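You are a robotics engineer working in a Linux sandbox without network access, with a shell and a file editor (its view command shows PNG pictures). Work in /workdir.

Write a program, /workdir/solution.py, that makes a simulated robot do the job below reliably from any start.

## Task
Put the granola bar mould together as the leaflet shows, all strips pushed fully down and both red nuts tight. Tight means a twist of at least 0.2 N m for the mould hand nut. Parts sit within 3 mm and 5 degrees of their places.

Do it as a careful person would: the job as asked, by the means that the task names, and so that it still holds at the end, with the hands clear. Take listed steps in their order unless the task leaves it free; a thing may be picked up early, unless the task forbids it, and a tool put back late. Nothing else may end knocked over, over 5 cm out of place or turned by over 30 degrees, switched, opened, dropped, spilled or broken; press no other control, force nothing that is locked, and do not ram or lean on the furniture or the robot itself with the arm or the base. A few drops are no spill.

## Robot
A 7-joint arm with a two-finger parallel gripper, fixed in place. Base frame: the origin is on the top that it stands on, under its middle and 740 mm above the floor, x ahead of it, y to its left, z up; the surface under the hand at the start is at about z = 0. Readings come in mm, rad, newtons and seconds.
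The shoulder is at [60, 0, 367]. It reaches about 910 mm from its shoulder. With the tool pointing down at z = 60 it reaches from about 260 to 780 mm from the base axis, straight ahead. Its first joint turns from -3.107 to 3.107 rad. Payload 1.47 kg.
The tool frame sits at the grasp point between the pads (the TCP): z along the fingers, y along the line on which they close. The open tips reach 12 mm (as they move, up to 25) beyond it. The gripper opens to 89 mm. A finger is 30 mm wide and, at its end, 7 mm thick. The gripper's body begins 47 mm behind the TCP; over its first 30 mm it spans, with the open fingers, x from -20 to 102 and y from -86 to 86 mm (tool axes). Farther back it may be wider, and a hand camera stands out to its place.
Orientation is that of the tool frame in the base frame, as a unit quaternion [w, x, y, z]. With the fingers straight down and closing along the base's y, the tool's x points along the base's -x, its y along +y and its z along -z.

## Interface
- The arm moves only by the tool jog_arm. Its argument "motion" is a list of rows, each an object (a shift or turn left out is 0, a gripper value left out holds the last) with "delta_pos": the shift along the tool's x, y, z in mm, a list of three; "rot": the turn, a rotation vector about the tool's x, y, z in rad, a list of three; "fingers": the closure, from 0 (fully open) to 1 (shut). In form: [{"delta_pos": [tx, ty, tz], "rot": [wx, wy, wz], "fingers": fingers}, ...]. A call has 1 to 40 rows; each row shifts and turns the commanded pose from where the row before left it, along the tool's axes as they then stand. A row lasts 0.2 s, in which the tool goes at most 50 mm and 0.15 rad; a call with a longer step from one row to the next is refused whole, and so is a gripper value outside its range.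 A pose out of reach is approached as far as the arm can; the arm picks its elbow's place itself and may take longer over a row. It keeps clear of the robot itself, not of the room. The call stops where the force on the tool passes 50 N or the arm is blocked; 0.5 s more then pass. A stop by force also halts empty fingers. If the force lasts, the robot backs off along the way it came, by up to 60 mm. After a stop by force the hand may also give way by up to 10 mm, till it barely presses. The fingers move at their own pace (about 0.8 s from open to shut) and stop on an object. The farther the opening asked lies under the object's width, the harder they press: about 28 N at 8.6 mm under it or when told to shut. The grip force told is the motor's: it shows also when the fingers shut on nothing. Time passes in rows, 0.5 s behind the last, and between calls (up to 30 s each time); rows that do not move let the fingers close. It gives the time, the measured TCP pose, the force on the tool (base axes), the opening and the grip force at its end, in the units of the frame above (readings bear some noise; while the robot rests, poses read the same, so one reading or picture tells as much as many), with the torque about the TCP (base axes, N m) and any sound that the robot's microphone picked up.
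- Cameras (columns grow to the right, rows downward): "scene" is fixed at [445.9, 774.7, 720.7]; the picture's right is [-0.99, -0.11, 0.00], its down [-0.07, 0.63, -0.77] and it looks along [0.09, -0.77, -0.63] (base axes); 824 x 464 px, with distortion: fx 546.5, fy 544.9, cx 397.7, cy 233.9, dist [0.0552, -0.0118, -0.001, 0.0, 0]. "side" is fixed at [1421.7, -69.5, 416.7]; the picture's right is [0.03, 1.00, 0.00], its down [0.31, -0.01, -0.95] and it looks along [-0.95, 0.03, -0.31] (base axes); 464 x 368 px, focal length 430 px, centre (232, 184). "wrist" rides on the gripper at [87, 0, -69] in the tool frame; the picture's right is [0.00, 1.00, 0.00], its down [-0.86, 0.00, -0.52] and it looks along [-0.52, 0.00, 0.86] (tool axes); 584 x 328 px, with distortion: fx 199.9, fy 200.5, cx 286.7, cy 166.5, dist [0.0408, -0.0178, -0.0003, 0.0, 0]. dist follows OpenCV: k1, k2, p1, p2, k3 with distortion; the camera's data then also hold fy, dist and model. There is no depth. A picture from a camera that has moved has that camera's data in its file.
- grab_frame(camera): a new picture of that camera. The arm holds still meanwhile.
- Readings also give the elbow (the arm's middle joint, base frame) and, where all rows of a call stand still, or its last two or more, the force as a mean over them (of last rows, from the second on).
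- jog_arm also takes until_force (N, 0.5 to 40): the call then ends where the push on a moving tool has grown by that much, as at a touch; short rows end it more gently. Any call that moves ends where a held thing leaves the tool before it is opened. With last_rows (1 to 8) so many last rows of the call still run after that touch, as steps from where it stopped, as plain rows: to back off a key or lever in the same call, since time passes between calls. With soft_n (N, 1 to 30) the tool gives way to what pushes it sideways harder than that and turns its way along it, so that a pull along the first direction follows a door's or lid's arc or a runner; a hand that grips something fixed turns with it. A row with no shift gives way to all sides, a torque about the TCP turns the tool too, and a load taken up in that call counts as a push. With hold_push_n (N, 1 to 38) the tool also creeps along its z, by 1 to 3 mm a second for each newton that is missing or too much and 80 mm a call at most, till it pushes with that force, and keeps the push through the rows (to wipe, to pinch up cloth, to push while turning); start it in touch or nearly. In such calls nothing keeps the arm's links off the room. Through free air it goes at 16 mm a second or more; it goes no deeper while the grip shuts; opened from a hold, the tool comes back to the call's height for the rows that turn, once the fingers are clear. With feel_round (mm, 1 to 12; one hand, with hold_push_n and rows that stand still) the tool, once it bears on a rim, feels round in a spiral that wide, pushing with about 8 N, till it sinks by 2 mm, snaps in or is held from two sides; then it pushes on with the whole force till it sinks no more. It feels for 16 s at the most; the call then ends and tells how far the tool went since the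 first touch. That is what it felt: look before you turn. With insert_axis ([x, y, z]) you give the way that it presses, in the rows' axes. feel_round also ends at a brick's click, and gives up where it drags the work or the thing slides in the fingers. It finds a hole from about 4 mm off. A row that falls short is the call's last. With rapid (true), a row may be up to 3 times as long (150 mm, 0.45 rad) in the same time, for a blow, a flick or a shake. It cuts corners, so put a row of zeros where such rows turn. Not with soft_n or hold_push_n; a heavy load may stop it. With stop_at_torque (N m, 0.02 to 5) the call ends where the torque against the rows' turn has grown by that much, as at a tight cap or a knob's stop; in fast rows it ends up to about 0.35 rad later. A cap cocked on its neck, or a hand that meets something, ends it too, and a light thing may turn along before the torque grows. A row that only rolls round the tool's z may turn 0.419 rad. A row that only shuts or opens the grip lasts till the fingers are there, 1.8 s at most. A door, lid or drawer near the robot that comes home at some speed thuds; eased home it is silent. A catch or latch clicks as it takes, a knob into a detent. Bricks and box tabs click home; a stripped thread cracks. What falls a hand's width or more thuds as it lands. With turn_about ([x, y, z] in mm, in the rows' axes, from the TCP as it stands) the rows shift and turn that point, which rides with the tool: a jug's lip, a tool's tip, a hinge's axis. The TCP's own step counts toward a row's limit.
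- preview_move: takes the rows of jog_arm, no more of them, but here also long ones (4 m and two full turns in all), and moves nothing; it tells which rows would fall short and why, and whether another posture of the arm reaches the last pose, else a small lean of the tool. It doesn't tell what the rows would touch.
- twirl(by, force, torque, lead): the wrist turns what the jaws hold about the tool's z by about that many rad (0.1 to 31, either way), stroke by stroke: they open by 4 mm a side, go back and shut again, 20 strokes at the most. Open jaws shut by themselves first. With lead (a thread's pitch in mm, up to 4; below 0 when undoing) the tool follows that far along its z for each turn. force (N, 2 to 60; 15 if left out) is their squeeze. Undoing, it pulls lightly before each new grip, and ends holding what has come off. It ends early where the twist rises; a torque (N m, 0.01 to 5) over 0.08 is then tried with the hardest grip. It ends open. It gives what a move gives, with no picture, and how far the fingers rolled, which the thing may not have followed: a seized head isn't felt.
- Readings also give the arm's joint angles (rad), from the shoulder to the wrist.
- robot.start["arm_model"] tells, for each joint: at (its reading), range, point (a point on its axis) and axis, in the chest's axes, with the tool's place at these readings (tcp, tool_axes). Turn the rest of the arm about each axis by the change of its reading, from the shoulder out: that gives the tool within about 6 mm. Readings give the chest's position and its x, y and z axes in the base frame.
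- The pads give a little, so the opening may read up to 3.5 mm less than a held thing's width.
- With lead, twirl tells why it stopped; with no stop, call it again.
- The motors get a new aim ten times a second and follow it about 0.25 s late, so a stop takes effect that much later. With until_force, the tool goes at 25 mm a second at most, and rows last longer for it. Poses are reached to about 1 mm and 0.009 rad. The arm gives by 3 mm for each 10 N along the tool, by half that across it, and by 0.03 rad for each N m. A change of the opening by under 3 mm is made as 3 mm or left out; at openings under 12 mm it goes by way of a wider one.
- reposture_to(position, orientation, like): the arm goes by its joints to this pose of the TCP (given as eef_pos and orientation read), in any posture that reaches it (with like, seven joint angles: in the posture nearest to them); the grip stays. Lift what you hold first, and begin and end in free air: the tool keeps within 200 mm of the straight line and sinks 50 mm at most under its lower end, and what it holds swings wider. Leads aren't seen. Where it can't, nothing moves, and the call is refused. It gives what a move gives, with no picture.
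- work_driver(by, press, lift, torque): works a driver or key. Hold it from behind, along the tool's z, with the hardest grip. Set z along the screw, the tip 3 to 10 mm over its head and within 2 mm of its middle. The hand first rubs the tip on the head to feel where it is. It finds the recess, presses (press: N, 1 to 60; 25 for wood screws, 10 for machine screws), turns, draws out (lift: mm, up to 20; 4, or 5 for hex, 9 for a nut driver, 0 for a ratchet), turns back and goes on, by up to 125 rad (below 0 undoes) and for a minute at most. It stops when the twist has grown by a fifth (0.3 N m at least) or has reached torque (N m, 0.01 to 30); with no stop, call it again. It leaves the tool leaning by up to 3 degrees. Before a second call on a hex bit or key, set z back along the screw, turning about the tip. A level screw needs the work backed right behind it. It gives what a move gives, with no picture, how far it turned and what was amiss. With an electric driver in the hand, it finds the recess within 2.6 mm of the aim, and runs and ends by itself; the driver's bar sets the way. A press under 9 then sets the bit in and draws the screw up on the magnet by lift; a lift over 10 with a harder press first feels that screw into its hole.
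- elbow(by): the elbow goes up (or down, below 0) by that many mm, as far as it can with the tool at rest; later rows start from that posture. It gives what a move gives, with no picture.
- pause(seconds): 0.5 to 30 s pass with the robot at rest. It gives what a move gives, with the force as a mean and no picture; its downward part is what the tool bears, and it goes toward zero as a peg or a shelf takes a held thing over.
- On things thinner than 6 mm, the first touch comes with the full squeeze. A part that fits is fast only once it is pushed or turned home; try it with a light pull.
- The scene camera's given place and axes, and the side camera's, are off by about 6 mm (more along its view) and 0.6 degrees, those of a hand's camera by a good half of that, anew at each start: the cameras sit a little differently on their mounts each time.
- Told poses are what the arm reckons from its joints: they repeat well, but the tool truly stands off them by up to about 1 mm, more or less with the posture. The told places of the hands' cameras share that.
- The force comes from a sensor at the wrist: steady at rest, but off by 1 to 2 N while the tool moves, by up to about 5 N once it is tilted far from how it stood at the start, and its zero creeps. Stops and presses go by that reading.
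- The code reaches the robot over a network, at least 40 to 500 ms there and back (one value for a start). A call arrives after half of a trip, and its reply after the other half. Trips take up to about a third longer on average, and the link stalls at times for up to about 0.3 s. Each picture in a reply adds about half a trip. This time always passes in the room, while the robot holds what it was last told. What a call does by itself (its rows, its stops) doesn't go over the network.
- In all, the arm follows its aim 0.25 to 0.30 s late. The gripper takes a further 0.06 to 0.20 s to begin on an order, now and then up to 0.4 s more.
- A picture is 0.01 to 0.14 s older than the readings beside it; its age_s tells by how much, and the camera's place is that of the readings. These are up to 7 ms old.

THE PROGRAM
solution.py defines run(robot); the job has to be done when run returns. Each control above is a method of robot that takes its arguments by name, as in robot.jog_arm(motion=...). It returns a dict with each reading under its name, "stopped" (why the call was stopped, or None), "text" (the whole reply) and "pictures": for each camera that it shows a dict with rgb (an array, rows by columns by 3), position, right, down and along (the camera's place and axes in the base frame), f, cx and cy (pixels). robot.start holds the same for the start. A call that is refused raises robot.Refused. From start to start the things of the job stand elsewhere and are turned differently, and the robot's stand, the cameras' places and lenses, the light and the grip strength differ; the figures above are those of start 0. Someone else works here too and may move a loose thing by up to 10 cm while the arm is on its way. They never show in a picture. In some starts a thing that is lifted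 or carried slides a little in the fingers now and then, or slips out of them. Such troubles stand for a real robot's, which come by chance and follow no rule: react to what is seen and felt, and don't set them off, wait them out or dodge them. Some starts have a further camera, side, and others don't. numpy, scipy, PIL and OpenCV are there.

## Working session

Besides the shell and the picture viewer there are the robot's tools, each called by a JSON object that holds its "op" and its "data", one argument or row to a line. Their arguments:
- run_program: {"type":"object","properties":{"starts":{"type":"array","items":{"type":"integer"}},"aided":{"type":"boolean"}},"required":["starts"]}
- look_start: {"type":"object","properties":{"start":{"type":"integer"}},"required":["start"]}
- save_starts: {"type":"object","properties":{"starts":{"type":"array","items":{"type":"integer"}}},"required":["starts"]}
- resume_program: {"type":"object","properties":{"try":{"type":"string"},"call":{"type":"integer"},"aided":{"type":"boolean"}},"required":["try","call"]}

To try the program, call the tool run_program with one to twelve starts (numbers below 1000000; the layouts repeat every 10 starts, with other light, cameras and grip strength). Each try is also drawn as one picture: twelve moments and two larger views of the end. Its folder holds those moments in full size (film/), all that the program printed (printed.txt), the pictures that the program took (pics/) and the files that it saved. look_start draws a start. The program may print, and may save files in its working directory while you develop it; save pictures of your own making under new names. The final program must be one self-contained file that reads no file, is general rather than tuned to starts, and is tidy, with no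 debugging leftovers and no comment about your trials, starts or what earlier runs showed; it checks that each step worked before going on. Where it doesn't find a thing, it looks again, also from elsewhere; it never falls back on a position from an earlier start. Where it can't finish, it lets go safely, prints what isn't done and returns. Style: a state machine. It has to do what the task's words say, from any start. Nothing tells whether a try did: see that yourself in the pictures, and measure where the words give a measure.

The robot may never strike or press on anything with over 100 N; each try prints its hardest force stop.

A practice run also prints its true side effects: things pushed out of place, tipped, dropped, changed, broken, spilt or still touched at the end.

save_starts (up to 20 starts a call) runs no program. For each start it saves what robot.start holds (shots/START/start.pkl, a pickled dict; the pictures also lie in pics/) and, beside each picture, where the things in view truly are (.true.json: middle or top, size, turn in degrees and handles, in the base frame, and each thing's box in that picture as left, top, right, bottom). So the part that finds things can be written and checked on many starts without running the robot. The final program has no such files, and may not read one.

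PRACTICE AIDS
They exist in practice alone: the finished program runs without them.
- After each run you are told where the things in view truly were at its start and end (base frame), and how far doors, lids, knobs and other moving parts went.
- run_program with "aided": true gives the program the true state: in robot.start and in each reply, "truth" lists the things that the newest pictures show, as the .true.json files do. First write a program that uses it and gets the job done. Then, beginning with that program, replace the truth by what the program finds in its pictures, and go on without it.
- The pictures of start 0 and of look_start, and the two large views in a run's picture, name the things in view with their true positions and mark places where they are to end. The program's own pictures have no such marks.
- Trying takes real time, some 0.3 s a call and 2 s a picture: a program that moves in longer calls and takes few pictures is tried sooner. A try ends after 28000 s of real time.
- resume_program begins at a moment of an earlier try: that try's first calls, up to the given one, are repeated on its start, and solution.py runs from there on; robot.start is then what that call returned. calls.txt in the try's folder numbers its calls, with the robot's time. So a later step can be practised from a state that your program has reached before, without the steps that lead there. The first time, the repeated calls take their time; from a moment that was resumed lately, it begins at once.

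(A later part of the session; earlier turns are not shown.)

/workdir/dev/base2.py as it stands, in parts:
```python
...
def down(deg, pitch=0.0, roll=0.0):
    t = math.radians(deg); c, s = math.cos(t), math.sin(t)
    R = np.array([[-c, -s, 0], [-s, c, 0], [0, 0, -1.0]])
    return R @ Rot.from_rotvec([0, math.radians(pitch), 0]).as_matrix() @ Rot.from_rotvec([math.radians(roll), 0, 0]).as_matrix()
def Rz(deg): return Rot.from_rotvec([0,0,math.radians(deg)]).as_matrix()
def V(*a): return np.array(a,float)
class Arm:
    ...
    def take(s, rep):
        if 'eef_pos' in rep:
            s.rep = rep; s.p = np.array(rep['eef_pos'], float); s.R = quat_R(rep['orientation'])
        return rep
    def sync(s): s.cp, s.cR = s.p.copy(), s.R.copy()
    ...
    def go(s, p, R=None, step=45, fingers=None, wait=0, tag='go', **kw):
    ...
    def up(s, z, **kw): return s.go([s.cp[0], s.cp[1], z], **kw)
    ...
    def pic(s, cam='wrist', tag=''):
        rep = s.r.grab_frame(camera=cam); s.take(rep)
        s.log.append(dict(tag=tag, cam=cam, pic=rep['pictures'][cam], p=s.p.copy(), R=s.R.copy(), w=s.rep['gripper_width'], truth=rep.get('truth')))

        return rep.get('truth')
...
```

View /workdir/v/a.png

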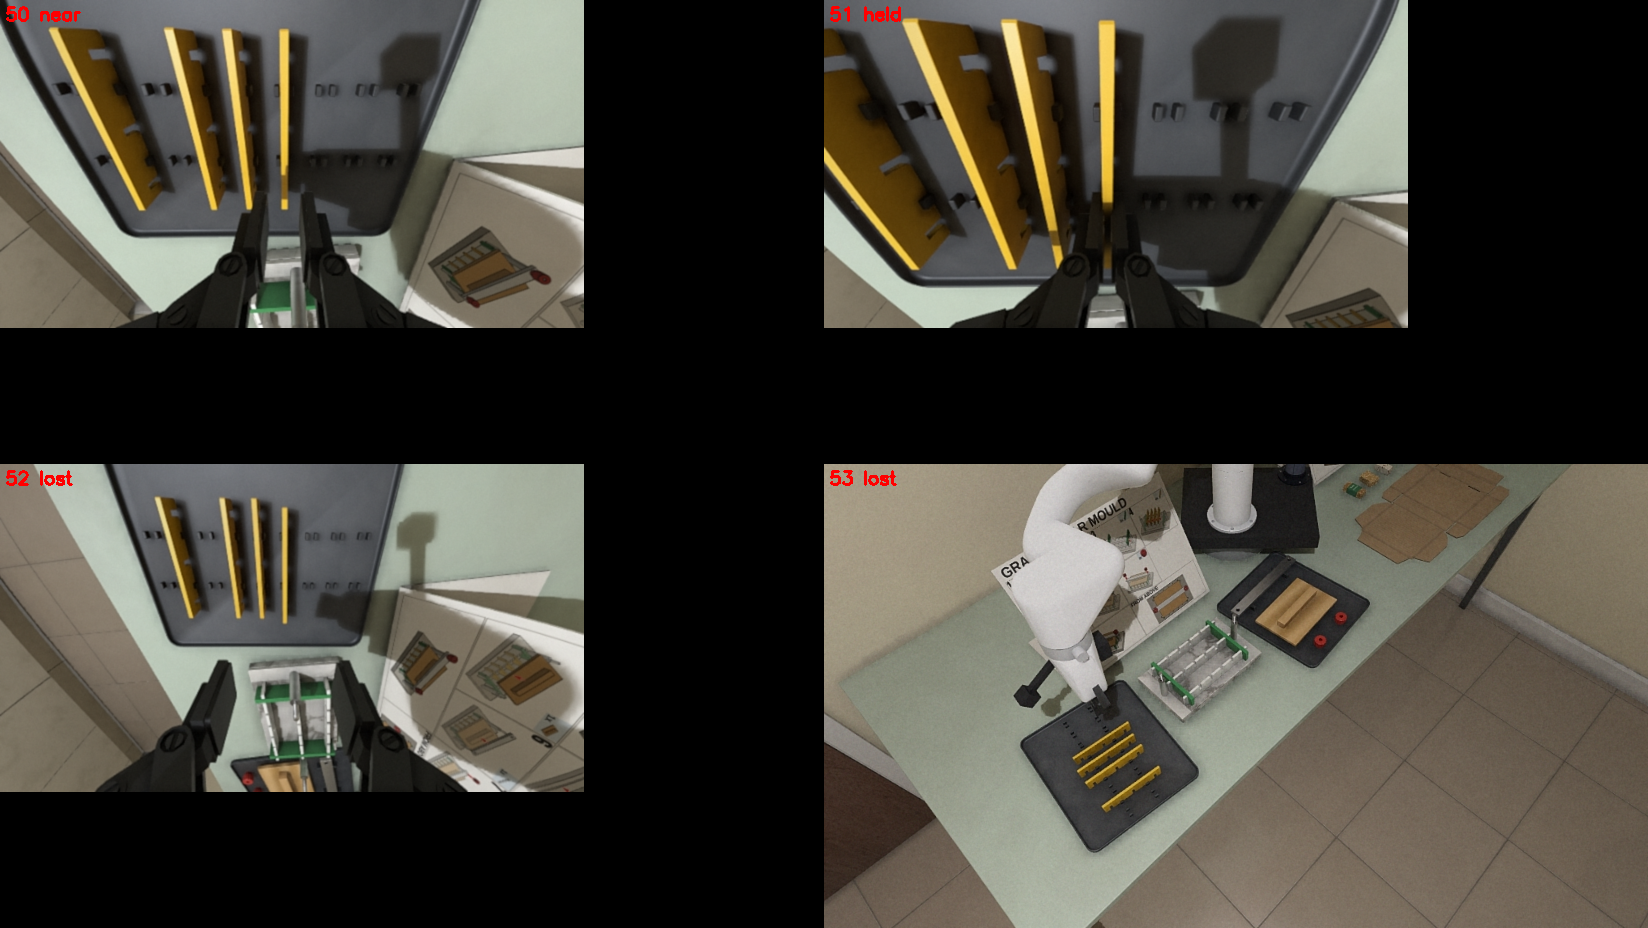

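```bash
cd /workdir; sed -n 1,20p runs/007_start0/calls.txt | tr '\n' ';'; cat > dev/e12.py <<'EOF'
import sys
def run(robot):
    sys.stdout = open('out.txt', 'w')
    a = Arm(robot)
    try: work(a, robot)
    finally: sys.stdout.close(); sys.stdout = sys.__stdout__
def tr(T,*names): print([(x['centre'],x['yaw'],x['tilt'],x['foot_top_z']) for x in T if any(n in x['name'] for n in names) and x['centre'][0]<560])
def work(a, robot):
    S = V(463.5, -73.4, 0); F = Rz(135); zs = 59.3
    show = a.show
    for du, dv, dy in [(0,1.5,0),(0,2.5,0),(0,-3.5,0),(1.5,0,0),(-2.5,0,0),(3.5,0,0),(2,2,0),(0,0,1.0),(1,1,1.5)]:
        P = S + F @ V(du, 52 + dv, 0); R = down(135 + dy)
        print('TRIAL', du, dv, dy)
        a.show = lambda *k: None
        a.go(P + V(0, 0, zs + 20), R, step=25, wait=2)
        a.go(P + V(0, 0, zs - 4), R, step=2, until_force=10); print(' plain', F.T @ (a.p - S) - V(0, 52, zs))
        if a.p[2] - zs > 1.5:
            t = a.rep['time']
            rep = a.take(robot.jog_arm(motion=[{}] * 3, hold_push_n=10, feel_round=4)); a.sync()
            print(' feel', F.T @ (a.p - S) - V(0, 52, zs), rep['ft_force'], rep['time'] - t, rep['text'].split('chest axes')[1].split('\n')[1:])
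        tr(a.pic(), 'rail', 'slab')
        a.up(zs + 20, step=10)
EOF
cat dev/base2.py dev/e12.py > solution.py
```

```text
1 1.1 s jog_arm;2 4.0 s reposture_to;3 6.8 s jog_arm;4 7.0 s grab_frame;5 8.7 s jog_arm;6 9.0 s grab_frame;7 11.1 s jog_arm;8 11.3 s grab_frame;9 12.8 s jog_arm;10 13.2 s grab_frame;11 15.2 s jog_arm;12 16.8 s jog_arm;13 17.0 s grab_frame;14 19.9 s jog_arm;15 20.1 s grab_frame;16 22.3 s jog_arm;17 22.6 s grab_frame;18 25.2 s jog_arm;19 25.5 s grab_frame;20 26.8 s jog_arm;
```

{"op": "resume_program", "data": {
  "try": "007_start0",
  "call": 16,
  "aided": true
}}

```text
start 0: the program ran to its end; ended at 115 s after 41 calls; force stops 1, the hardest at 50 N; side effects: mould rail2 is still touched; picture: runs/013_start0/film.png
truly, at the start (base frame, mm): end wall middle [779.0, -174.0, 19.0], turned 132.0 degrees; bar divider middle [756.0, -195.0, 19.0], turned 132.0 degrees; end wall middle [733.0, -216.0, 19.0], turned 132.0 degrees; bar divider middle [710.0, -236.0, 19.0], turned 132.0 degrees; bar divider middle [687.0, -257.0, 19.0], turned 132.0 degrees; bar divider middle [664.0, -278.0, 19.0], turned 132.0 degrees; long rail middle [641.0, -299.0, 22.0], turned 132.0 degrees; long rail middle [618.0, -319.0, 22.0], turned 132.0 degrees; long rail middle [595.0, -340.0, 22.0], turned 132.0 degrees; pressing plate middle [307.0, 192.0, 21.0], turned 140.0 degrees; clamp bar middle [225.0, 117.0, 20.0], turned 140.0 degrees; mould hand nut middle [404.0, 239.0, 14.0], turned 140.0 degrees; mould hand nut middle [335.0, 296.0, 14.0], turned 140.0 degrees; bar mould slab middle [463.0, -74.0, 53.0], turned 135.0 degrees; bar mould leaflet middle [283.0, -246.0, 133.0], turned 137.0 degrees; bar mould fittings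 tray middle [283.0, 186.0, 8.0], turned 140.0 degrees
truly, at the end (base frame, mm): end wall middle [779.0, -174.0, 19.0], turned 132.0 degrees; bar divider middle [756.0, -195.0, 19.0], turned 132.0 degrees; end wall middle [733.0, -216.0, 19.0], turned 132.0 degrees; bar divider middle [710.0, -236.0, 19.0], turned 132.0 degrees; bar divider middle [687.0, -257.0, 19.0], turned 132.0 degrees; bar divider middle [664.0, -278.0, 19.0], turned 132.0 degrees; long rail middle [641.0, -299.0, 22.0], turned 132.0 degrees; long rail middle [618.0, -319.0, 22.0], turned 132.0 degrees; long rail middle [426.0, -110.0, 54.0], turned 135.0 degrees; pressing plate middle [307.0, 192.0, 21.0], turned 140.0 degrees; clamp bar middle [225.0, 117.0, 20.0], turned 140.0 degrees; mould hand nut middle [404.0, 239.0, 14.0], turned 140.0 degrees; mould hand nut middle [335.0, 296.0, 14.0], turned 140.0 degrees; bar mould slab middle [463.0, -74.0, 53.0], turned 135.0 degrees; bar mould leaflet middle [283.0, -246.0, 133.0], turned 137.0 degrees; bar mould parts tray middle [687.0, -257.0, 7.0], turned 132.0 degrees
```

```bash
cd /workdir; cat $(ls -d runs/* | tail -1)/out.txt | cut -c1-420
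```

```text
TRIAL 0 1.5 0
 plain [-0.07  0.68  0.1 ]
[([426.0, -111.0, 34.0], 135.0, 0, [16.0, 52.0]), ([463.0, -74.0, 53.0], 135.0, 0, [0.0, 106.0])]
TRIAL 0 2.5 0
 plain [0.49 3.65 6.1 ]
 feel [0.71 0.61 0.  ] [0.0, 0.4, 0.9] 4.600000000000001 ['stops so far: 1, the hardest at 50 N', 'stopped in row 3: it sank and bears again, or is held from two sides; the commanded pose is now the measured one']
[([425.0, -110.0, 34.0], 135.0, 0, [16.0, 52.0]), ([463.0, -74.0, 53.0], 135.0, 0, [0.0, 106.0])]
TRIAL 0 -3.5 0
 plain [-0.57 -3.92  6.  ]
 feel [0.71 0.18 0.2 ] [-0.1, 0.2, 0.8] 5.600000000000001 ['stops so far: 1, the hardest at 50 N', 'stopped in row 3: it sank and bears again, or is held from two sides; the commanded pose is now the measured one']
[([426.0, -110.0, 34.0], 135.0, 0, [16.0, 52.0]), ([463.0, -74.0, 53.0], 135.0, 0, [0.0, 106.0])]
TRIAL 1.5 0 0
 plain [ 0.78 -0.17  0.2 ]
[([426.0, -110.0, 34.0], 135.0, 0, [16.0, 52.0]), ([463.0, -74.0, 53.0], 135.0, 0, [0.0, 106.0])]
TRIAL -2.5 0 0
 plain [-0.78 -0.17  2.1 ]
 feel [ 0.35 -0.17  0.3 ] [-0.3, -0.6, 0.1] 7.400000000000006 ['stops so far: 1, the hardest at 50 N', 'stopped in row 3: it sank and bears again, or is held from two sides; the commanded pose is now the measured one']
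[([426.0, -110.0, 34.0], 135.0, 0, [16.0, 52.0]), ([463.0, -74.0, 53.0], 135.0, 0, [0.0, 106.0])]
TRIAL 3.5 0 0
 plain [ 3.32 -0.03  3.7 ]
 feel [ 1.06 -0.59  0.2 ] [-0.1, -1.2, 0.4] 11.299999999999997 ['stops so far: 1, the hardest at 50 N', 'stopped in row 3: it sank and bears again, or is held from two sides; the commanded pose is now the measured one']
[([426.0, -110.0, 34.0], 135.0, 1, [16.0, 52.0]), ([463.0, -74.0, 53.0], 135.0, 0, [0.0, 106.0])]
TRIAL 2 2 0
 plain [0.78 0.96 0.4 ]
[([425.0, -110.0, 34.0], 135.0, 0, [16.0, 52.0]), ([463.0, -74.0, 53.0], 135.0, 0, [0.0, 106.0])]
TRIAL 0 0 1.0
 plain [ 0.78 -0.17  0.  ]
[([426.0, -110.0, 34.0], 135.0, 0, [16.0, 52.0]), ([463.0, -74.0, 53.0], 135.0, 0, [0.0, 106.0])]
TRIAL 1 1 1.5
 plain [0.78 2.09 6.  ]
 feel [ 0.28 -0.1   0.  ] [-0.9, 0.4, 2.6] 8.400000000000006 ['stops so far: 1, the hardest at 50 N', 'stopped in row 3: it sank and bears again, or is held from two sides; the commanded pose is now the measured one']
[([426.0, -110.0, 34.0], 135.0, 1, [16.0, 52.0]), ([463.0, -74.0, 53.0], 135.0, 0, [0.0, 106.0])]
```

```bash
cd /workdir; cat > dev/e13.py <<'EOF'
import sys
def run(robot):
    sys.stdout = open('out.txt', 'w')
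    a = Arm(robot)
    try: work(a, robot)
    finally: sys.stdout.close(); sys.stdout = sys.__stdout__
def tr(T,*names): print('   ',[(x['centre'],x['yaw'],x['tilt'],x['foot_top_z']) for x in T if any(n in x['name'] for n in names) and x['centre'][0]<560 and x['centre'][1]<60])
def work(a, robot):
    S = V(463.5, -73.4, 0); F = Rz(135)
    if a.rep['gripper_width'] < 10: u, v, yaw, zs, entry, name = 49.2, 29, 225, 59.6, 30, 'divider'
    elif a.p[0] > 440: u, v, yaw, zs, entry, name = 0, 0, 135, 96.4, 27, 'clamp'
    else: u, v, yaw, zs, entry, name = 109, 0, 135, 126, 12, 'nut'
    a.show = lambda *k: None
    for du, dv, dy in [(0,0,0),(0,1.5,0),(0,-3,0),(1.5,0,0),(-2.5,0,0),(3.5,0,0),(2,2,0),(-2.5,-2.5,0),(0,0,1.0),(1,1,-1.5)]:
        P = S + F @ V(u + du, v + dv, 0); R = down(yaw + dy)
        print('TRIAL', du, dv, dy)
        a.go(P + V(0, 0, zs + entry + 5), R, step=25, wait=2)
        a.go(P + V(0, 0, zs - 4), R, step=1.5, until_force=8); print(' plain', F.T @ (a.p - S) - V(u, v, zs), a.rep['ft_force'], a.rep['stopped'][:60])
        for k in range(3):
          if a.p[2] - zs > 1.5:
            t = a.rep['time']
            rep = a.take(robot.jog_arm(motion=[{}] * 3, hold_push_n=10, feel_round=4)); a.sync()
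            print(' feel', F.T @ (a.p - S) - V(u, v, zs), Rot.from_matrix(a.R @ down(yaw).T).as_rotvec()*57.3, rep['ft_force'], round(rep['time'] - t), [x[:90] for x in rep['text'].split('chest axes')[1].split('\n')[1:]])
        tr(a.pic(), name, 'slab')
        a.up(zs + entry + 5, step=5)
EOF
cat dev/base2.py dev/e13.py > solution.py; sed -n 113,116p runs/008_start0/calls.txt; sed -n 222,226p runs/011_start0/calls.txt
```

```text
113 152.7 s grab_frame
114 154.6 s jog_arm
115 154.8 s grab_frame
116 158.7 s jog_arm
222 314.8 s jog_arm
223 317.2 s jog_arm
224 318.8 s jog_arm
225 321.1 s jog_arm
226 321.4 s grab_frame
```

{"op": "resume_program", "data": {
  "try": "008_start0",
  "call": 114,
  "aided": true
}}

```text
start 0: the program crashed; ended at 254 s after 26 calls; force stops 0; side effects: mould divider6 is still touched; picture: runs/014_start0/film.png
truly, at the start (base frame, mm): end wall middle [779.0, -174.0, 19.0], turned 132.0 degrees; bar divider middle [756.0, -195.0, 19.0], turned 132.0 degrees; end wall middle [733.0, -216.0, 19.0], turned 132.0 degrees; bar divider middle [710.0, -236.0, 19.0], turned 132.0 degrees; bar divider middle [687.0, -257.0, 19.0], turned 132.0 degrees; bar divider middle [664.0, -278.0, 19.0], turned 132.0 degrees; long rail middle [641.0, -299.0, 22.0], turned 132.0 degrees; long rail middle [618.0, -319.0, 22.0], turned 132.0 degrees; long rail middle [595.0, -340.0, 22.0], turned 132.0 degrees; pressing plate middle [307.0, 192.0, 21.0], turned 140.0 degrees; clamp bar middle [225.0, 117.0, 20.0], turned 140.0 degrees; mould hand nut middle [404.0, 239.0, 14.0], turned 140.0 degrees; mould hand nut middle [335.0, 296.0, 14.0], turned 140.0 degrees; bar mould slab middle [463.0, -74.0, 53.0], turned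 135.0 degrees; bar mould leaflet middle [283.0, -246.0, 133.0], turned 137.0 degrees; bar mould fittings tray middle [283.0, 186.0, 8.0], turned 140.0 degrees
truly, at the end (base frame, mm): end wall middle [522.0, -132.0, 37.0], turned -135.0 degrees; bar divider middle [756.0, -195.0, 19.0], turned 132.0 degrees; end wall middle [403.0, -14.0, 37.0], turned -135.0 degrees; bar divider middle [710.0, -237.0, 19.0], turned 132.0 degrees; bar divider middle [687.0, -257.0, 19.0], turned 132.0 degrees; bar divider middle [427.0, -38.0, 38.0], turned -135.0 degrees; long rail middle [499.0, -36.0, 34.0], turned 135.0 degrees; long rail middle [463.0, -73.0, 34.0], turned 135.0 degrees; long rail middle [426.0, -110.0, 34.0], turned 135.0 degrees; pressing plate middle [307.0, 192.0, 21.0], turned 140.0 degrees; clamp bar middle [225.0, 117.0, 20.0], turned 140.0 degrees; mould hand nut middle [404.0, 239.0, 14.0], turned 140.0 degrees; mould hand nut middle [335.0, 296.0, 14.0], turned 140.0 degrees; bar mould slab middle [463.0, -74.0, 53.0], turned 135.0 degrees; bar mould leaflet middle [283.0, -246.0, 133.0], turned 137.0 degrees; bar mould fittings tray middle [283.0, 186.0, 8.0], turned 140.0 degrees
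Traceback (most recent call last):
  File "solution.py", line 67, in run
    try: work(a, robot)
         ~~~~^^^^^^^^^^
  File "solution.py", line 80, in work
    a.go(P + V(0, 0, zs - 4), R, step=1.5, until_force=8); print(' plain', F.T @ (a.p - S) - V(u, v, zs), a.rep['ft_force'], a.rep['stopped'][:60])
                                                                                                                             ~~~~~~~~~~~~~~~~^^^^^
TypeError: 'NoneType' object is not subscriptable
```

{"op": "resume_program", "data": {
  "try": "009_start0",
  "call": 212,
  "aided": true
}}

```text
start 0: the program crashed; ended at 303 s after 2 calls; force stops 0; side effects: mould bridge is still touched; picture: runs/015_start0/film.png
truly, at the start (base frame, mm): end wall middle [779.0, -174.0, 19.0], turned 132.0 degrees; bar divider middle [756.0, -195.0, 19.0], turned 132.0 degrees; end wall middle [733.0, -216.0, 19.0], turned 132.0 degrees; bar divider middle [710.0, -236.0, 19.0], turned 132.0 degrees; bar divider middle [687.0, -257.0, 19.0], turned 132.0 degrees; bar divider middle [664.0, -278.0, 19.0], turned 132.0 degrees; long rail middle [641.0, -299.0, 22.0], turned 132.0 degrees; long rail middle [618.0, -319.0, 22.0], turned 132.0 degrees; long rail middle [595.0, -340.0, 22.0], turned 132.0 degrees; pressing plate middle [307.0, 192.0, 21.0], turned 140.0 degrees; clamp bar middle [225.0, 117.0, 20.0], turned 140.0 degrees; mould hand nut middle [404.0, 239.0, 14.0], turned 140.0 degrees; mould hand nut middle [335.0, 296.0, 14.0], turned 140.0 degrees; bar mould slab middle [463.0, -74.0, 53.0], turned 135.0 degrees; bar mould leaflet middle [283.0, -246.0, 133.0], turned 137.0 degrees; bar mould fittings tray middle [283.0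, 186.0, 8.0], turned 140.0 degrees
truly, at the end (base frame, mm): end wall middle [523.0, -134.0, 37.0], turned -135.0 degrees; bar divider middle [498.0, -110.0, 37.0], turned -135.0 degrees; end wall middle [404.0, -15.0, 37.0], turned -135.0 degrees; bar divider middle [475.0, -86.0, 37.0], turned -135.0 degrees; bar divider middle [452.0, -63.0, 37.0], turned -135.0 degrees; bar divider middle [429.0, -39.0, 37.0], turned -135.0 degrees; long rail middle [501.0, -38.0, 34.0], turned 135.0 degrees; long rail middle [464.0, -75.0, 34.0], turned 135.0 degrees; long rail middle [427.0, -111.0, 34.0], turned 135.0 degrees; pressing plate middle [464.0, -73.0, 62.0], turned 135.0 degrees; clamp bar middle [464.0, -74.0, 83.0], turned 135.0 degrees; mould hand nut middle [404.0, 239.0, 14.0], turned 140.0 degrees; mould hand nut middle [335.0, 296.0, 14.0], turned 140.0 degrees; bar mould slab middle [463.0, -74.0, 53.0], turned 135.0 degrees; bar mould leaflet middle [283.0, -246.0, 133.0], turned 137.0 degrees; bar mould parts tray middle [686.0, -258.0, 7.0], turned 132.0 degrees
Traceback (most recent call last):
  File "solution.py", line 67, in run
    try: work(a, robot)
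         ~~~~^^^^^^^^^^
  File "solution.py", line 80, in work
    a.go(P + V(0, 0, zs - 4), R, step=1.5, until_force=8); print(' plain', F.T @ (a.p - S) - V(u, v, zs), a.rep['ft_force'], a.rep['stopped'][:60])
                                                                                                                             ~~~~~~~~~~~~~~~~^^^^^
TypeError: 'NoneType' object is not subscriptable
```

{"op": "resume_program", "data": {
  "try": "011_start0",
  "call": 224,
  "aided": true
}}

```text
start 0: the program ran to its end; ended at 455 s after 50 calls; force stops 0; side effects: mould nut0 is still touched; picture: runs/016_start0/film.png
truly, at the start (base frame, mm): end wall middle [779.0, -174.0, 19.0], turned 132.0 degrees; bar divider middle [756.0, -195.0, 19.0], turned 132.0 degrees; end wall middle [733.0, -216.0, 19.0], turned 132.0 degrees; bar divider middle [710.0, -236.0, 19.0], turned 132.0 degrees; bar divider middle [687.0, -257.0, 19.0], turned 132.0 degrees; bar divider middle [664.0, -278.0, 19.0], turned 132.0 degrees; long rail middle [641.0, -299.0, 22.0], turned 132.0 degrees; long rail middle [618.0, -319.0, 22.0], turned 132.0 degrees; long rail middle [595.0, -340.0, 22.0], turned 132.0 degrees; pressing plate middle [307.0, 192.0, 21.0], turned 140.0 degrees; clamp bar middle [225.0, 117.0, 20.0], turned 140.0 degrees; mould hand nut middle [404.0, 239.0, 14.0], turned 140.0 degrees; mould hand nut middle [335.0, 296.0, 14.0], turned 140.0 degrees; bar mould slab middle [463.0, -74.0, 53.0], turned 135.0 degrees; bar mould leaflet middle [283.0, -246.0, 133.0], turned 137.0 degrees; bar mould fittings tray middle [283.0, 186.0, 8.0], turned 140.0 degrees
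truly, at the end (base frame, mm): end wall middle [514.0, -125.0, 37.0], turned -134.0 degrees; bar divider middle [489.0, -102.0, 37.0], turned -134.0 degrees; end wall middle [394.0, -9.0, 37.0], turned -134.0 degrees; bar divider middle [466.0, -79.0, 37.0], turned -134.0 degrees; bar divider middle [442.0, -56.0, 37.0], turned -134.0 degrees; bar divider middle [419.0, -33.0, 37.0], turned -134.0 degrees; long rail middle [490.0, -30.0, 34.0], turned 136.0 degrees; long rail middle [454.0, -67.0, 34.0], turned 136.0 degrees; long rail middle [418.0, -105.0, 34.0], turned 136.0 degrees; pressing plate middle [454.0, -66.0, 62.0], turned 136.0 degrees; clamp bar middle [454.0, -67.0, 83.0], turned 136.0 degrees; mould hand nut middle [389.0, 2.0, 130.0], turned 134.0 degrees; mould hand nut middle [335.0, 296.0, 14.0], turned 140.0 degrees; bar mould slab middle [454.0, -67.0, 53.0], turned 136.0 degrees; bar mould fittings tray middle [283.0, 186.0, 8.0], turned 140.0 degrees; bar mould leaflet middle [283.0, -246.0, 133.0], turned 137.0 degrees
```

```bash
cd /workdir; for r in $(ls -d runs/* | tail -3); do echo == $r; cat $r/out.txt | sed -e 's/stopped in row [0-9]*: //; s/the force on the tool changed by as.*//; s/; the commanded pose.*//; s/, \[0.0, 106.0\]//' | cut -c1-200; done
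```

```text
== runs/014_start0
TRIAL 0 0 0
 plain [-0.69 -1.14  0.2 ] [0.3, -0.3, 0.2] 
    [([429.0, -39.0, 37.0], -135.0, 0, [22.0, 52.0]), ([463.0, -74.0, 53.0], 135.0, 0)]
TRIAL 0 1.5 0
 plain [ 0.16  1.55 14.5 ] [0.3, -0.3, 0.0] 
 feel [ 0.16  1.12 -0.4 ] [-0.12 -0.92  1.67] [7.7, 1.9, 5.0] 19 []
    [([427.0, -40.0, 38.0], -134.0, 1, [22.0, 54.0]), ([463.0, -74.0, 53.0], 135.0, 0)]
TRIAL 0 -3 0
 plain [ 3.55  1.12 13.9 ] [2.6, -0.7, 0.5] 
 feel [ 1.29  1.41 -1.  ] [1.03 0.8  0.03] [-0.5, -0.7, 2.6] 6 ['it sank and bears again, or is held from two sides
    [([426.0, -39.0, 37.0], -135.0, 1, [22.0, 52.0]), ([463.0, -74.0, 53.0], 135.0, 0)]
TRIAL 1.5 0 0
 plain [ 0.58 -0.29 12.1 ] [-0.2, -0.4, 0.1] 
 feel [ 0.01  0.7  -1.9 ] [-0.52  0.65  1.67] [-0.2, -1.6, 7.1] 18 []
    [([427.0, -40.0, 37.0], -134.0, 0, [22.0, 52.0]), ([463.0, -74.0, 53.0], 135.0, 0)]
TRIAL -2.5 0 0
 plain [-1.47  0.49 13.2 ] [-0.1, -0.5, 0.9] 
 feel [ 1.5 -0.5 -2.1] [-0.03  0.36 -0.08] [-0.2, -0.6, 0.9] 4 ['it sank and bears again, or is held from two sides
    [([427.0, -38.0, 37.0], -135.0, 0, [22.0, 52.0]), ([463.0, -74.0, 53.0], 135.0, 0)]
TRIAL 3.5 0 0
== runs/015_start0
TRIAL 0 0 0
== runs/016_start0
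TRIAL 0 0 0
 plain [-0.03 -0.49 10.3 ] [-0.1, -0.6, 1.7] 
 feel [-0.67  0.71  0.1 ] [-0.26 -0.02  0.23] [-0.2, 0.1, 1.7] 3 ['it sank and bears again, or is held from two sides
    [([386.0, 3.0, 104.0], 137.0, 0, [94.0, 114.0]), ([463.0, -74.0, 53.0], 135.0, 0)]
TRIAL 0 1.5 0
 plain [-0.11  2.12 -0.2 ] [-0.7, -0.5, 1.3] 
    [([384.0, 2.0, 104.0], 137.0, 0, [94.0, 114.0]), ([462.0, -74.0, 53.0], 135.0, 0)]
TRIAL 0 -3 0
 plain [ 0.11 -4.03 11.7 ] [0.0, -0.1, 0.9] 
 feel [ 4.99 -3.82  0.3 ] [ 0.06 -0.15 -0.13] [1.0, -0.3, 1.2] 7 ['it sank and bears again, or is held from two sides
    [([385.0, 10.0, 104.0], 135.0, 0, [94.0, 114.0]), ([461.0, -68.0, 53.0], 134.0, 0)]
TRIAL 1.5 0 0
 plain [8.66 0.   2.5 ] [-1.3, 2.7, -10.7] 
 feel [10.71  5.44 -1.2 ] [-0.99  0.91  4.04] [-9.9, -8.7, 9.0] 17 []
    [([374.0, 7.0, 104.0], 139.0, 0, [94.0, 114.0]), ([453.0, -68.0, 53.0], 137.0, 0)]
TRIAL -2.5 0 0
 plain [-2.58 -3.75  4.8 ] [0.1, 0.0, 0.7] 
 feel [-3.36 -4.53 -8.6 ] [-0.49 -0.29 -0.03] [-0.4, 0.0, 2.1] 4 ['it sank and bears again, or is held from two sides
    [([392.0, 4.0, 97.0], 135.0, 0, [87.0, 107.0]), ([454.0, -67.0, 53.0], 136.0, 0)]
TRIAL 3.5 0 0
 plain [ 3.08 -0.64 10.4 ] [0.1, -0.1, 0.7] 
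 feel [-0.53 -4.24  3.5 ] [0.03 0.36 0.08] [0.3, -0.2, 1.2] 8 ['it sank and bears again, or is held from two sides
 feel [-3.57 -4.6  -8.6 ] [-0.65  0.52  0.23] [-0.2, -1.1, 1.9] 6 ['it sank and bears again, or is held from two sides
    [([392.0, 4.0, 97.0], 135.0, 4, [86.0, 108.0]), ([454.0, -67.0, 53.0], 136.0, 0)]
TRIAL 2 2 0
 plain [1.73 1.7  9.6 ] [-0.4, 0.0, 1.3] 
 feel [-2.65  2.26  2.7 ] [ 0.    0.   -0.28] [0.7, -0.5, 0.7] 5 ['it sank and bears again, or is held from two sides
 feel [-5.9   4.95 -8.5 ] [-0.41 -0.08  0.33] [-1.6, -1.3, 3.7] 7 ['it sank and bears again, or is held from two sides
    [([387.0, -4.0, 98.0], 135.0, 6, [86.0, 109.0]), ([454.0, -67.0, 53.0], 136.0, 0)]
TRIAL -2.5 -2.5 0
 plain [-1.87 -2.9  -3.6 ] [0.2, 0.0, 0.5] 
    [([389.0, 4.0, 109.0], 135.0, 7, [97.0, 120.0]), ([454.0, -67.0, 53.0], 136.0, 0)]
TRIAL 0 0 1.0
 plain [-0.11 -0.28  2.5 ] [0.3, -0.8, 0.3] 
 feel [-3.99  1.2  -5.2 ] [0.53 1.27 1.21] [1.0, -0.3, 0.3] 6 ['it sank and bears again, or is held from two sides
    [([387.0, 0.0, 108.0], 136.0, 12, [95.0, 120.0]), ([454.0, -67.0, 53.0], 136.0, 0)]
TRIAL 1 1 -1.5
 plain [0.67 0.49 1.8 ] [0.1, -0.4, 0.5] 
 feel [-3.36  0.14 -5.9 ] [ 0.49  0.29 -1.16] [-0.1, -0.7, 1.2] 10 ['it sank and bears again, or is held from two sides
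    [([388.0, 1.0, 107.0], 134.0, 14, [94.0, 120.0]), ([454.0, -67.0, 53.0], 136.0, 0)]
```

```bash
cd /workdir; cat > dev/e13.py <<'EOF'
import sys
def run(robot):
    sys.stdout = open('out.txt', 'w')
    a = Arm(robot)
    try: work(a, robot)
    finally: sys.stdout.close(); sys.stdout = sys.__stdout__
def tr(T,*names): return [(x['centre'][:2],x['yaw'],x['tilt'],x['foot_top_z']) for x in T if any(n in x['name'] for n in names) and x['centre'][0]<560 and x['centre'][1]<60]
def work(a, robot):
    S = V(463.5, -73.4, 0); F = Rz(135)
    if a.rep['gripper_width'] < 10: u, v, yaw, zs, entry, name = 49.2, 29, 225, 59.6, 30, 'divider'
    elif a.p[0] > 440: u, v, yaw, zs, entry, name = 0, 0, 135, 96.4, 27, 'clamp'
    else: u, v, yaw, zs, entry, name = 109, 0, 135, 126, 12, 'nut'
    a.show = lambda *k: None
    def st(tag, t): print(' ', tag, F.T @ (a.p - S) - V(u, v, zs), Rot.from_matrix(a.R @ down(yaw).T).as_rotvec()*57.3, a.rep['ft_force'], round(a.rep['time'] - t), (a.rep['stopped'] or '')[18:40], 'HARD' if 'hardest' in a.rep['text'] else '')
    for du, dv, dy in [(0,0,0),(0,1.5,0),(-1.5,0,0),(1.5,-1,0),(0,-2.5,0),(0,0,1.0)]:
      for mode in 'AB':
        P = S + F @ V(u + du, v + dv, 0); R = down(yaw + dy)
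        print('TRIAL', mode, du, dv, dy)
        a.go(P + V(0, 0, zs + entry + 5), R, step=25, wait=2); t = a.rep['time']
        if mode == 'A':
            a.go(P + V(0, 0, zs - 5), R, step=1.5, until_force=5); st('plain', t)
            if a.p[2] - zs > 1.5:
                t = a.rep['time']; a.take(robot.jog_arm(motion=[{}] * 20, hold_push_n=10, soft_n=1.5)); a.sync(); st('push', t)
        else:
            a.go(P + V(0, 0, zs - 5), R, step=1.2, until_force=12, soft_n=1.5); st('soft', t)
        print('     ', tr(a.pic(), name, 'slab'))
        a.up(zs + entry + 5, step=5)
EOF
cat dev/base2.py dev/e13.py > solution.py
```

```text
(no output)
```

{"op": "resume_program", "data": {
  "try": "008_start0",
  "call": 114,
  "aided": true
}}

```text
start 0: the program ran to its end; ended at 293 s after 53 calls; force stops 0; side effects: mould divider6 is still touched; picture: runs/017_start0/film.png
truly, at the start (base frame, mm): end wall middle [779.0, -174.0, 19.0], turned 132.0 degrees; bar divider middle [756.0, -195.0, 19.0], turned 132.0 degrees; end wall middle [733.0, -216.0, 19.0], turned 132.0 degrees; bar divider middle [710.0, -236.0, 19.0], turned 132.0 degrees; bar divider middle [687.0, -257.0, 19.0], turned 132.0 degrees; bar divider middle [664.0, -278.0, 19.0], turned 132.0 degrees; long rail middle [641.0, -299.0, 22.0], turned 132.0 degrees; long rail middle [618.0, -319.0, 22.0], turned 132.0 degrees; long rail middle [595.0, -340.0, 22.0], turned 132.0 degrees; pressing plate middle [307.0, 192.0, 21.0], turned 140.0 degrees; clamp bar middle [225.0, 117.0, 20.0], turned 140.0 degrees; mould hand nut middle [404.0, 239.0, 14.0], turned 140.0 degrees; mould hand nut middle [335.0, 296.0, 14.0], turned 140.0 degrees; bar mould slab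 middle [463.0, -74.0, 53.0], turned 135.0 degrees; bar mould leaflet middle [283.0, -246.0, 133.0], turned 137.0 degrees; bar mould fittings tray middle [283.0, 186.0, 8.0], turned 140.0 degrees
truly, at the end (base frame, mm): end wall middle [521.0, -133.0, 37.0], turned -135.0 degrees; bar divider middle [756.0, -195.0, 19.0], turned 132.0 degrees; end wall middle [403.0, -15.0, 37.0], turned -135.0 degrees; bar divider middle [710.0, -237.0, 19.0], turned 132.0 degrees; bar divider middle [687.0, -257.0, 19.0], turned 132.0 degrees; bar divider middle [427.0, -39.0, 74.0], turned -134.0 degrees; long rail middle [499.0, -37.0, 34.0], turned 135.0 degrees; long rail middle [462.0, -74.0, 34.0], turned 135.0 degrees; long rail middle [426.0, -111.0, 34.0], turned 135.0 degrees; pressing plate middle [307.0, 192.0, 21.0], turned 140.0 degrees; clamp bar middle [225.0, 117.0, 20.0], turned 140.0 degrees; mould hand nut middle [404.0, 239.0, 14.0], turned 140.0 degrees; mould hand nut middle [335.0, 296.0, 14.0], turned 140.0 degrees; bar mould slab middle [463.0, -74.0, 53.0], turned 135.0 degrees; bar mould leaflet middle [283.0, -246.0, 133.0], turned 137.0 degrees; bar mould fittings tray middle [283.0, 186.0, 8.0], turned 140.0 degrees
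```

{"op": "resume_program", "data": {
  "try": "011_start0",
  "call": 224,
  "aided": true
}}

```text
start 0: the program ran to its end; ended at 413 s after 54 calls; force stops 0; side effects: mould nut0 is still touched; picture: runs/018_start0/film.png
truly, at the start (base frame, mm): end wall middle [779.0, -174.0, 19.0], turned 132.0 degrees; bar divider middle [756.0, -195.0, 19.0], turned 132.0 degrees; end wall middle [733.0, -216.0, 19.0], turned 132.0 degrees; bar divider middle [710.0, -236.0, 19.0], turned 132.0 degrees; bar divider middle [687.0, -257.0, 19.0], turned 132.0 degrees; bar divider middle [664.0, -278.0, 19.0], turned 132.0 degrees; long rail middle [641.0, -299.0, 22.0], turned 132.0 degrees; long rail middle [618.0, -319.0, 22.0], turned 132.0 degrees; long rail middle [595.0, -340.0, 22.0], turned 132.0 degrees; pressing plate middle [307.0, 192.0, 21.0], turned 140.0 degrees; clamp bar middle [225.0, 117.0, 20.0], turned 140.0 degrees; mould hand nut middle [404.0, 239.0, 14.0], turned 140.0 degrees; mould hand nut middle [335.0, 296.0, 14.0], turned 140.0 degrees; bar mould slab middle [463.0, -74.0, 53.0], turned 135.0 degrees; bar mould leaflet middle [283.0, -246.0, 133.0], turned 137.0 degrees; bar mould fittings tray middle [283.0, 186.0, 8.0], turned 140.0 degrees
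truly, at the end (base frame, mm): end wall middle [514.0, -125.0, 37.0], turned -136.0 degrees; bar divider middle [490.0, -100.0, 37.0], turned -136.0 degrees; end wall middle [398.0, -4.0, 37.0], turned -136.0 degrees; bar divider middle [467.0, -76.0, 37.0], turned -136.0 degrees; bar divider middle [445.0, -52.0, 37.0], turned -136.0 degrees; bar divider middle [422.0, -28.0, 37.0], turned -136.0 degrees; long rail middle [494.0, -28.0, 34.0], turned 134.0 degrees; long rail middle [456.0, -64.0, 34.0], turned 134.0 degrees; long rail middle [419.0, -100.0, 34.0], turned 134.0 degrees; pressing plate middle [456.0, -63.0, 62.0], turned 134.0 degrees; clamp bar middle [456.0, -64.0, 83.0], turned 134.0 degrees; mould hand nut middle [383.0, 4.0, 121.0], turned 136.0 degrees; mould hand nut middle [335.0, 296.0, 14.0], turned 140.0 degrees; bar mould slab middle [456.0, -64.0, 53.0], turned 134.0 degrees; bar mould fittings tray middle [283.0, 186.0, 8.0], turned 140.0 degrees; bar mould leaflet middle [283.0, -246.0, 133.0], turned 137.0 degrees
```

```bash
cd /workdir; for r in $(ls -d runs/* | tail -2); do echo == $r; cat $r/out.txt | sed -e 's/, 0, \[0.0, 106.0\]//; s/\.0\b//g' | cut -c1-160; done
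```

```text
== runs/017_start0
TRIAL A 0 0 0
  plain [-0.13 -1.14 13.2 ] [0.02 0.26 0.28] [-0.1, -0.2, 0] 4  the force on the tool 
  push [-0.9  -1.07 -0.3 ] [-0.19  0.17  0.18] [-1.2, -0.9, 9.6] 5  
      [([429, -39], -135, 0, [22, 52]), ([463, -74], 135)]
TRIAL B 0 0 0
  soft [ 1.57  0.42 -0.4 ] [-0.19  0.17  0.18] [0.3, 0, 0.4] 7  the force on the tool 
      [([427, -39], -135, 0, [22, 52]), ([463, -74], 135)]
TRIAL A 0 1.5 0
  plain [ 0.16  0.7  13.4 ] [-0.19  0.17  0.18] [0.1, -0.4, 0.3] 4  the force on the tool 
  push [ 1.    0.42 -0.8 ] [-0.32 -0.13  0.13] [1.1, 0.1, 6.8] 5  
      [([427, -39], -135, 0, [22, 52]), ([463, -74], 135)]
TRIAL B 0 1.5 0
  soft [ 1.    0.98 13.6 ] [ 0.12  0.3  -0.23] [0.3, -0.3, -0.1] 5  the force on the tool 
      [([427, -40], -135, 0, [36, 66]), ([463, -74], 135)]
TRIAL A -1.5 0 0
  plain [-1.75 -0.08 14.  ] [ 0.09 -0.21  0.39] [-0.2, -0.5, 0.6] 4  the force on the tool 
  push [-2.25 -0.43 13.9 ] [-0.17 -0.19 -0.08] [-0.5, -0.4, 8.7] 5  
      [([430, -41], -135, 0, [37, 67]), ([463, -74], 135)]
TRIAL B -1.5 0 0
  soft [-0.62  0.2  -0.9 ] [ 0.27  0.24 -0.08] [-0.3, -0.3, 0.6] 7  the force on the tool 
      [([428, -40], -135, 0, [22, 52]), ([463, -74], 135)]
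TRIAL A 1.5 -1 0
  plain [ 1.08 -1.21 -0.8 ] [-0.19  0.17 -0.08] [-0.5, -0.4, 0.9] 6  the force on the tool 
      [([428, -38], -135, 0, [22, 52]), ([463, -74], 135)]
TRIAL B 1.5 -1 0
  soft [ 0.93 -1.07 -0.8 ] [-0.04  0.11 -0.23] [-0.2, -0.1, 1.9] 8  the force on the tool 
      [([428, -38], -135, 0, [22, 52]), ([463, -74], 135)]
TRIAL A 0 -2.5 0
  plain [-0.06 -3.19 28.  ] [-0.04  0.11 -0.23] [-0.2, 0.1, 0.5] 2 the force on the tool  
  push [ 1.43 -1.28 -1.3 ] [-0.11 -0.04 -0.23] [-0.4, -1, 10] 5  
      [([428, -38], -135, 0, [22, 52]), ([463, -74], 135)]
TRIAL B 0 -2.5 0
  soft [ 0.93 -1.21 -1.1 ] [0.19 0.45 0.39] [-0.3, -0.7, 0.5] 7  the force on the tool 
      [([428, -38], -135, 1, [22, 52]), ([463, -74], 135)]
TRIAL A 0 0 1
  plain [-0.69 -0.57 13.2 ] [-0.21 -0.09  0.9 ] [-0.1, -0.1, 0.4] 4  the force on the tool 
  push [ 0.79 -0.22 -1.8 ] [-0.38 -0.28  0.9 ] [0.4, -1.2, 8.7] 5  
      [([428, -39], -134, 0, [22, 52]), ([463, -74], 135)]
TRIAL B 0 0 1
  soft [ 0.86  0.42 -2.  ] [0.12 0.3  0.69] [0.4, 0.1, 1.2] 7  the force on the tool 
      [([427, -39], -134, 0, [22, 52]), ([463, -74], 135)]
== runs/018_start0
TRIAL A 0 0 0
  plain [-0.18 -0.49 10.3 ] [-0.11  0.04 -0.03] [-0.3, -0.8, 1.1] 2 the force on the tool  
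  push [-0.6   0.78  0.  ] [-0.13 -0.32  0.23] [-1, -0.7, 10.3] 5  
      [([386, 3], 137, 0, [94, 114]), ([463, -74], 135)]
TRIAL B 0 0 0
  soft [ 1.17  0.57 11.7 ] [-0.41 -0.08  0.08] [0.1, -0.2, 0.4] 2 the force on the tool  
      [([385, 4], 137, 0, [106, 126]), ([462, -74], 136)]
TRIAL A 0 1.5 0
  plain [-0.25  1.84 10.5 ] [0.15 0.06 0.08] [0, -0.1, 0.4] 2 the force on the tool  
  push [-0.11  3.39 -0.1 ] [0.15 0.06 0.18] [1.2, 1.1, 8.6] 5  
      [([383, 2], 136, 0, [94, 114]), ([462, -74], 136)]
TRIAL B 0 1.5 0
  soft [6.26 4.1  0.1 ] [-0.41 -0.08 -0.18] [-1.7, -1.4, -0.9] 4  the force on the tool 
      [([379, 5], 135, 0, [94, 114]), ([457, -71], 136)]
TRIAL A -1.5 0 0
  plain [7.67 1.41 4.3 ] [0.41 0.7  0.33] [-0.2, 2.2, -11.6] 2 the force on the tool  
  push [9.02 1.48 0.2 ] [0.29 1.   0.44] [1.4, 0, 9.3] 5  
      [([378, 10], 136, 0, [94, 114]), ([455, -67], 135)]
TRIAL B -1.5 0 0
  soft [10.93  5.09  1.8 ] [ 0.03  0.98 -0.03] [1.6, -1.5, -13.8] 4  the force on the tool 
      [([374, 8], 135, 0, [95, 115]), ([453, -67], 136, 0, [0, 107])]
TRIAL A 1.5 -1 0
  plain [ 0.74 -2.26 11.4 ] [-0.06  0.15  0.08] [-0.2, -0.1, 1.3] 2 the force on the tool  
  push [-0.53 -2.97 11.4 ] [ 0.11 -0.04  0.08] [-0.5, -0.7, 11.5] 5  
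      [([388, 6], 135, 11, [102, 127]), ([456, -64], 134)]
TRIAL B 1.5 -1 0
  soft [ 3.15  0.28 11.9 ] [-0.11  0.04  0.08] [0.3, -0.3, 0.2] 2 the force on the tool  
      [([383, 6], 135, 11, [103, 128]), ([456, -64], 134)]
TRIAL A 0 -2.5 0
  plain [-0.11 -1.98 11.4 ] [-0.11  0.04  0.08] [0, -0.2, 0.3] 2 the force on the tool  
  push [-1.52 -2.69 10.9 ] [ 0.52  0.65 -0.03] [1, -1.2, 10.4] 5  
      [([388, 5], 135, 12, [102, 127]), ([456, -64], 134)]
TRIAL B 0 -2.5 0
  soft [ 1.1  -0.64 11.3 ] [0.03 0.36 0.08] [0, -0.2, 0.9] 2 the force on the tool  
      [([385, 6], 135, 12, [102, 127]), ([456, -64], 134)]
TRIAL A 0 0 1
  plain [-0.03 -0.35 11.2 ] [0.03 0.36 1.1 ] [0.2, -0.2, 0.6] 2 the force on the tool  
  push [-1.38 -1.13 10.7 ] [0.26 0.02 1.1 ] [1.1, -0.9, 10.2] 5  
      [([387, 4], 136, 12, [102, 127]), ([456, -64], 134)]
TRIAL B 0 0 1
  soft [ 1.24  1.48 11.3 ] [0.11 0.57 0.95] [-0.8, 0, 2] 2 the force on the tool  
      [([383, 4], 136, 13, [102, 128]), ([456, -64], 134)]
```

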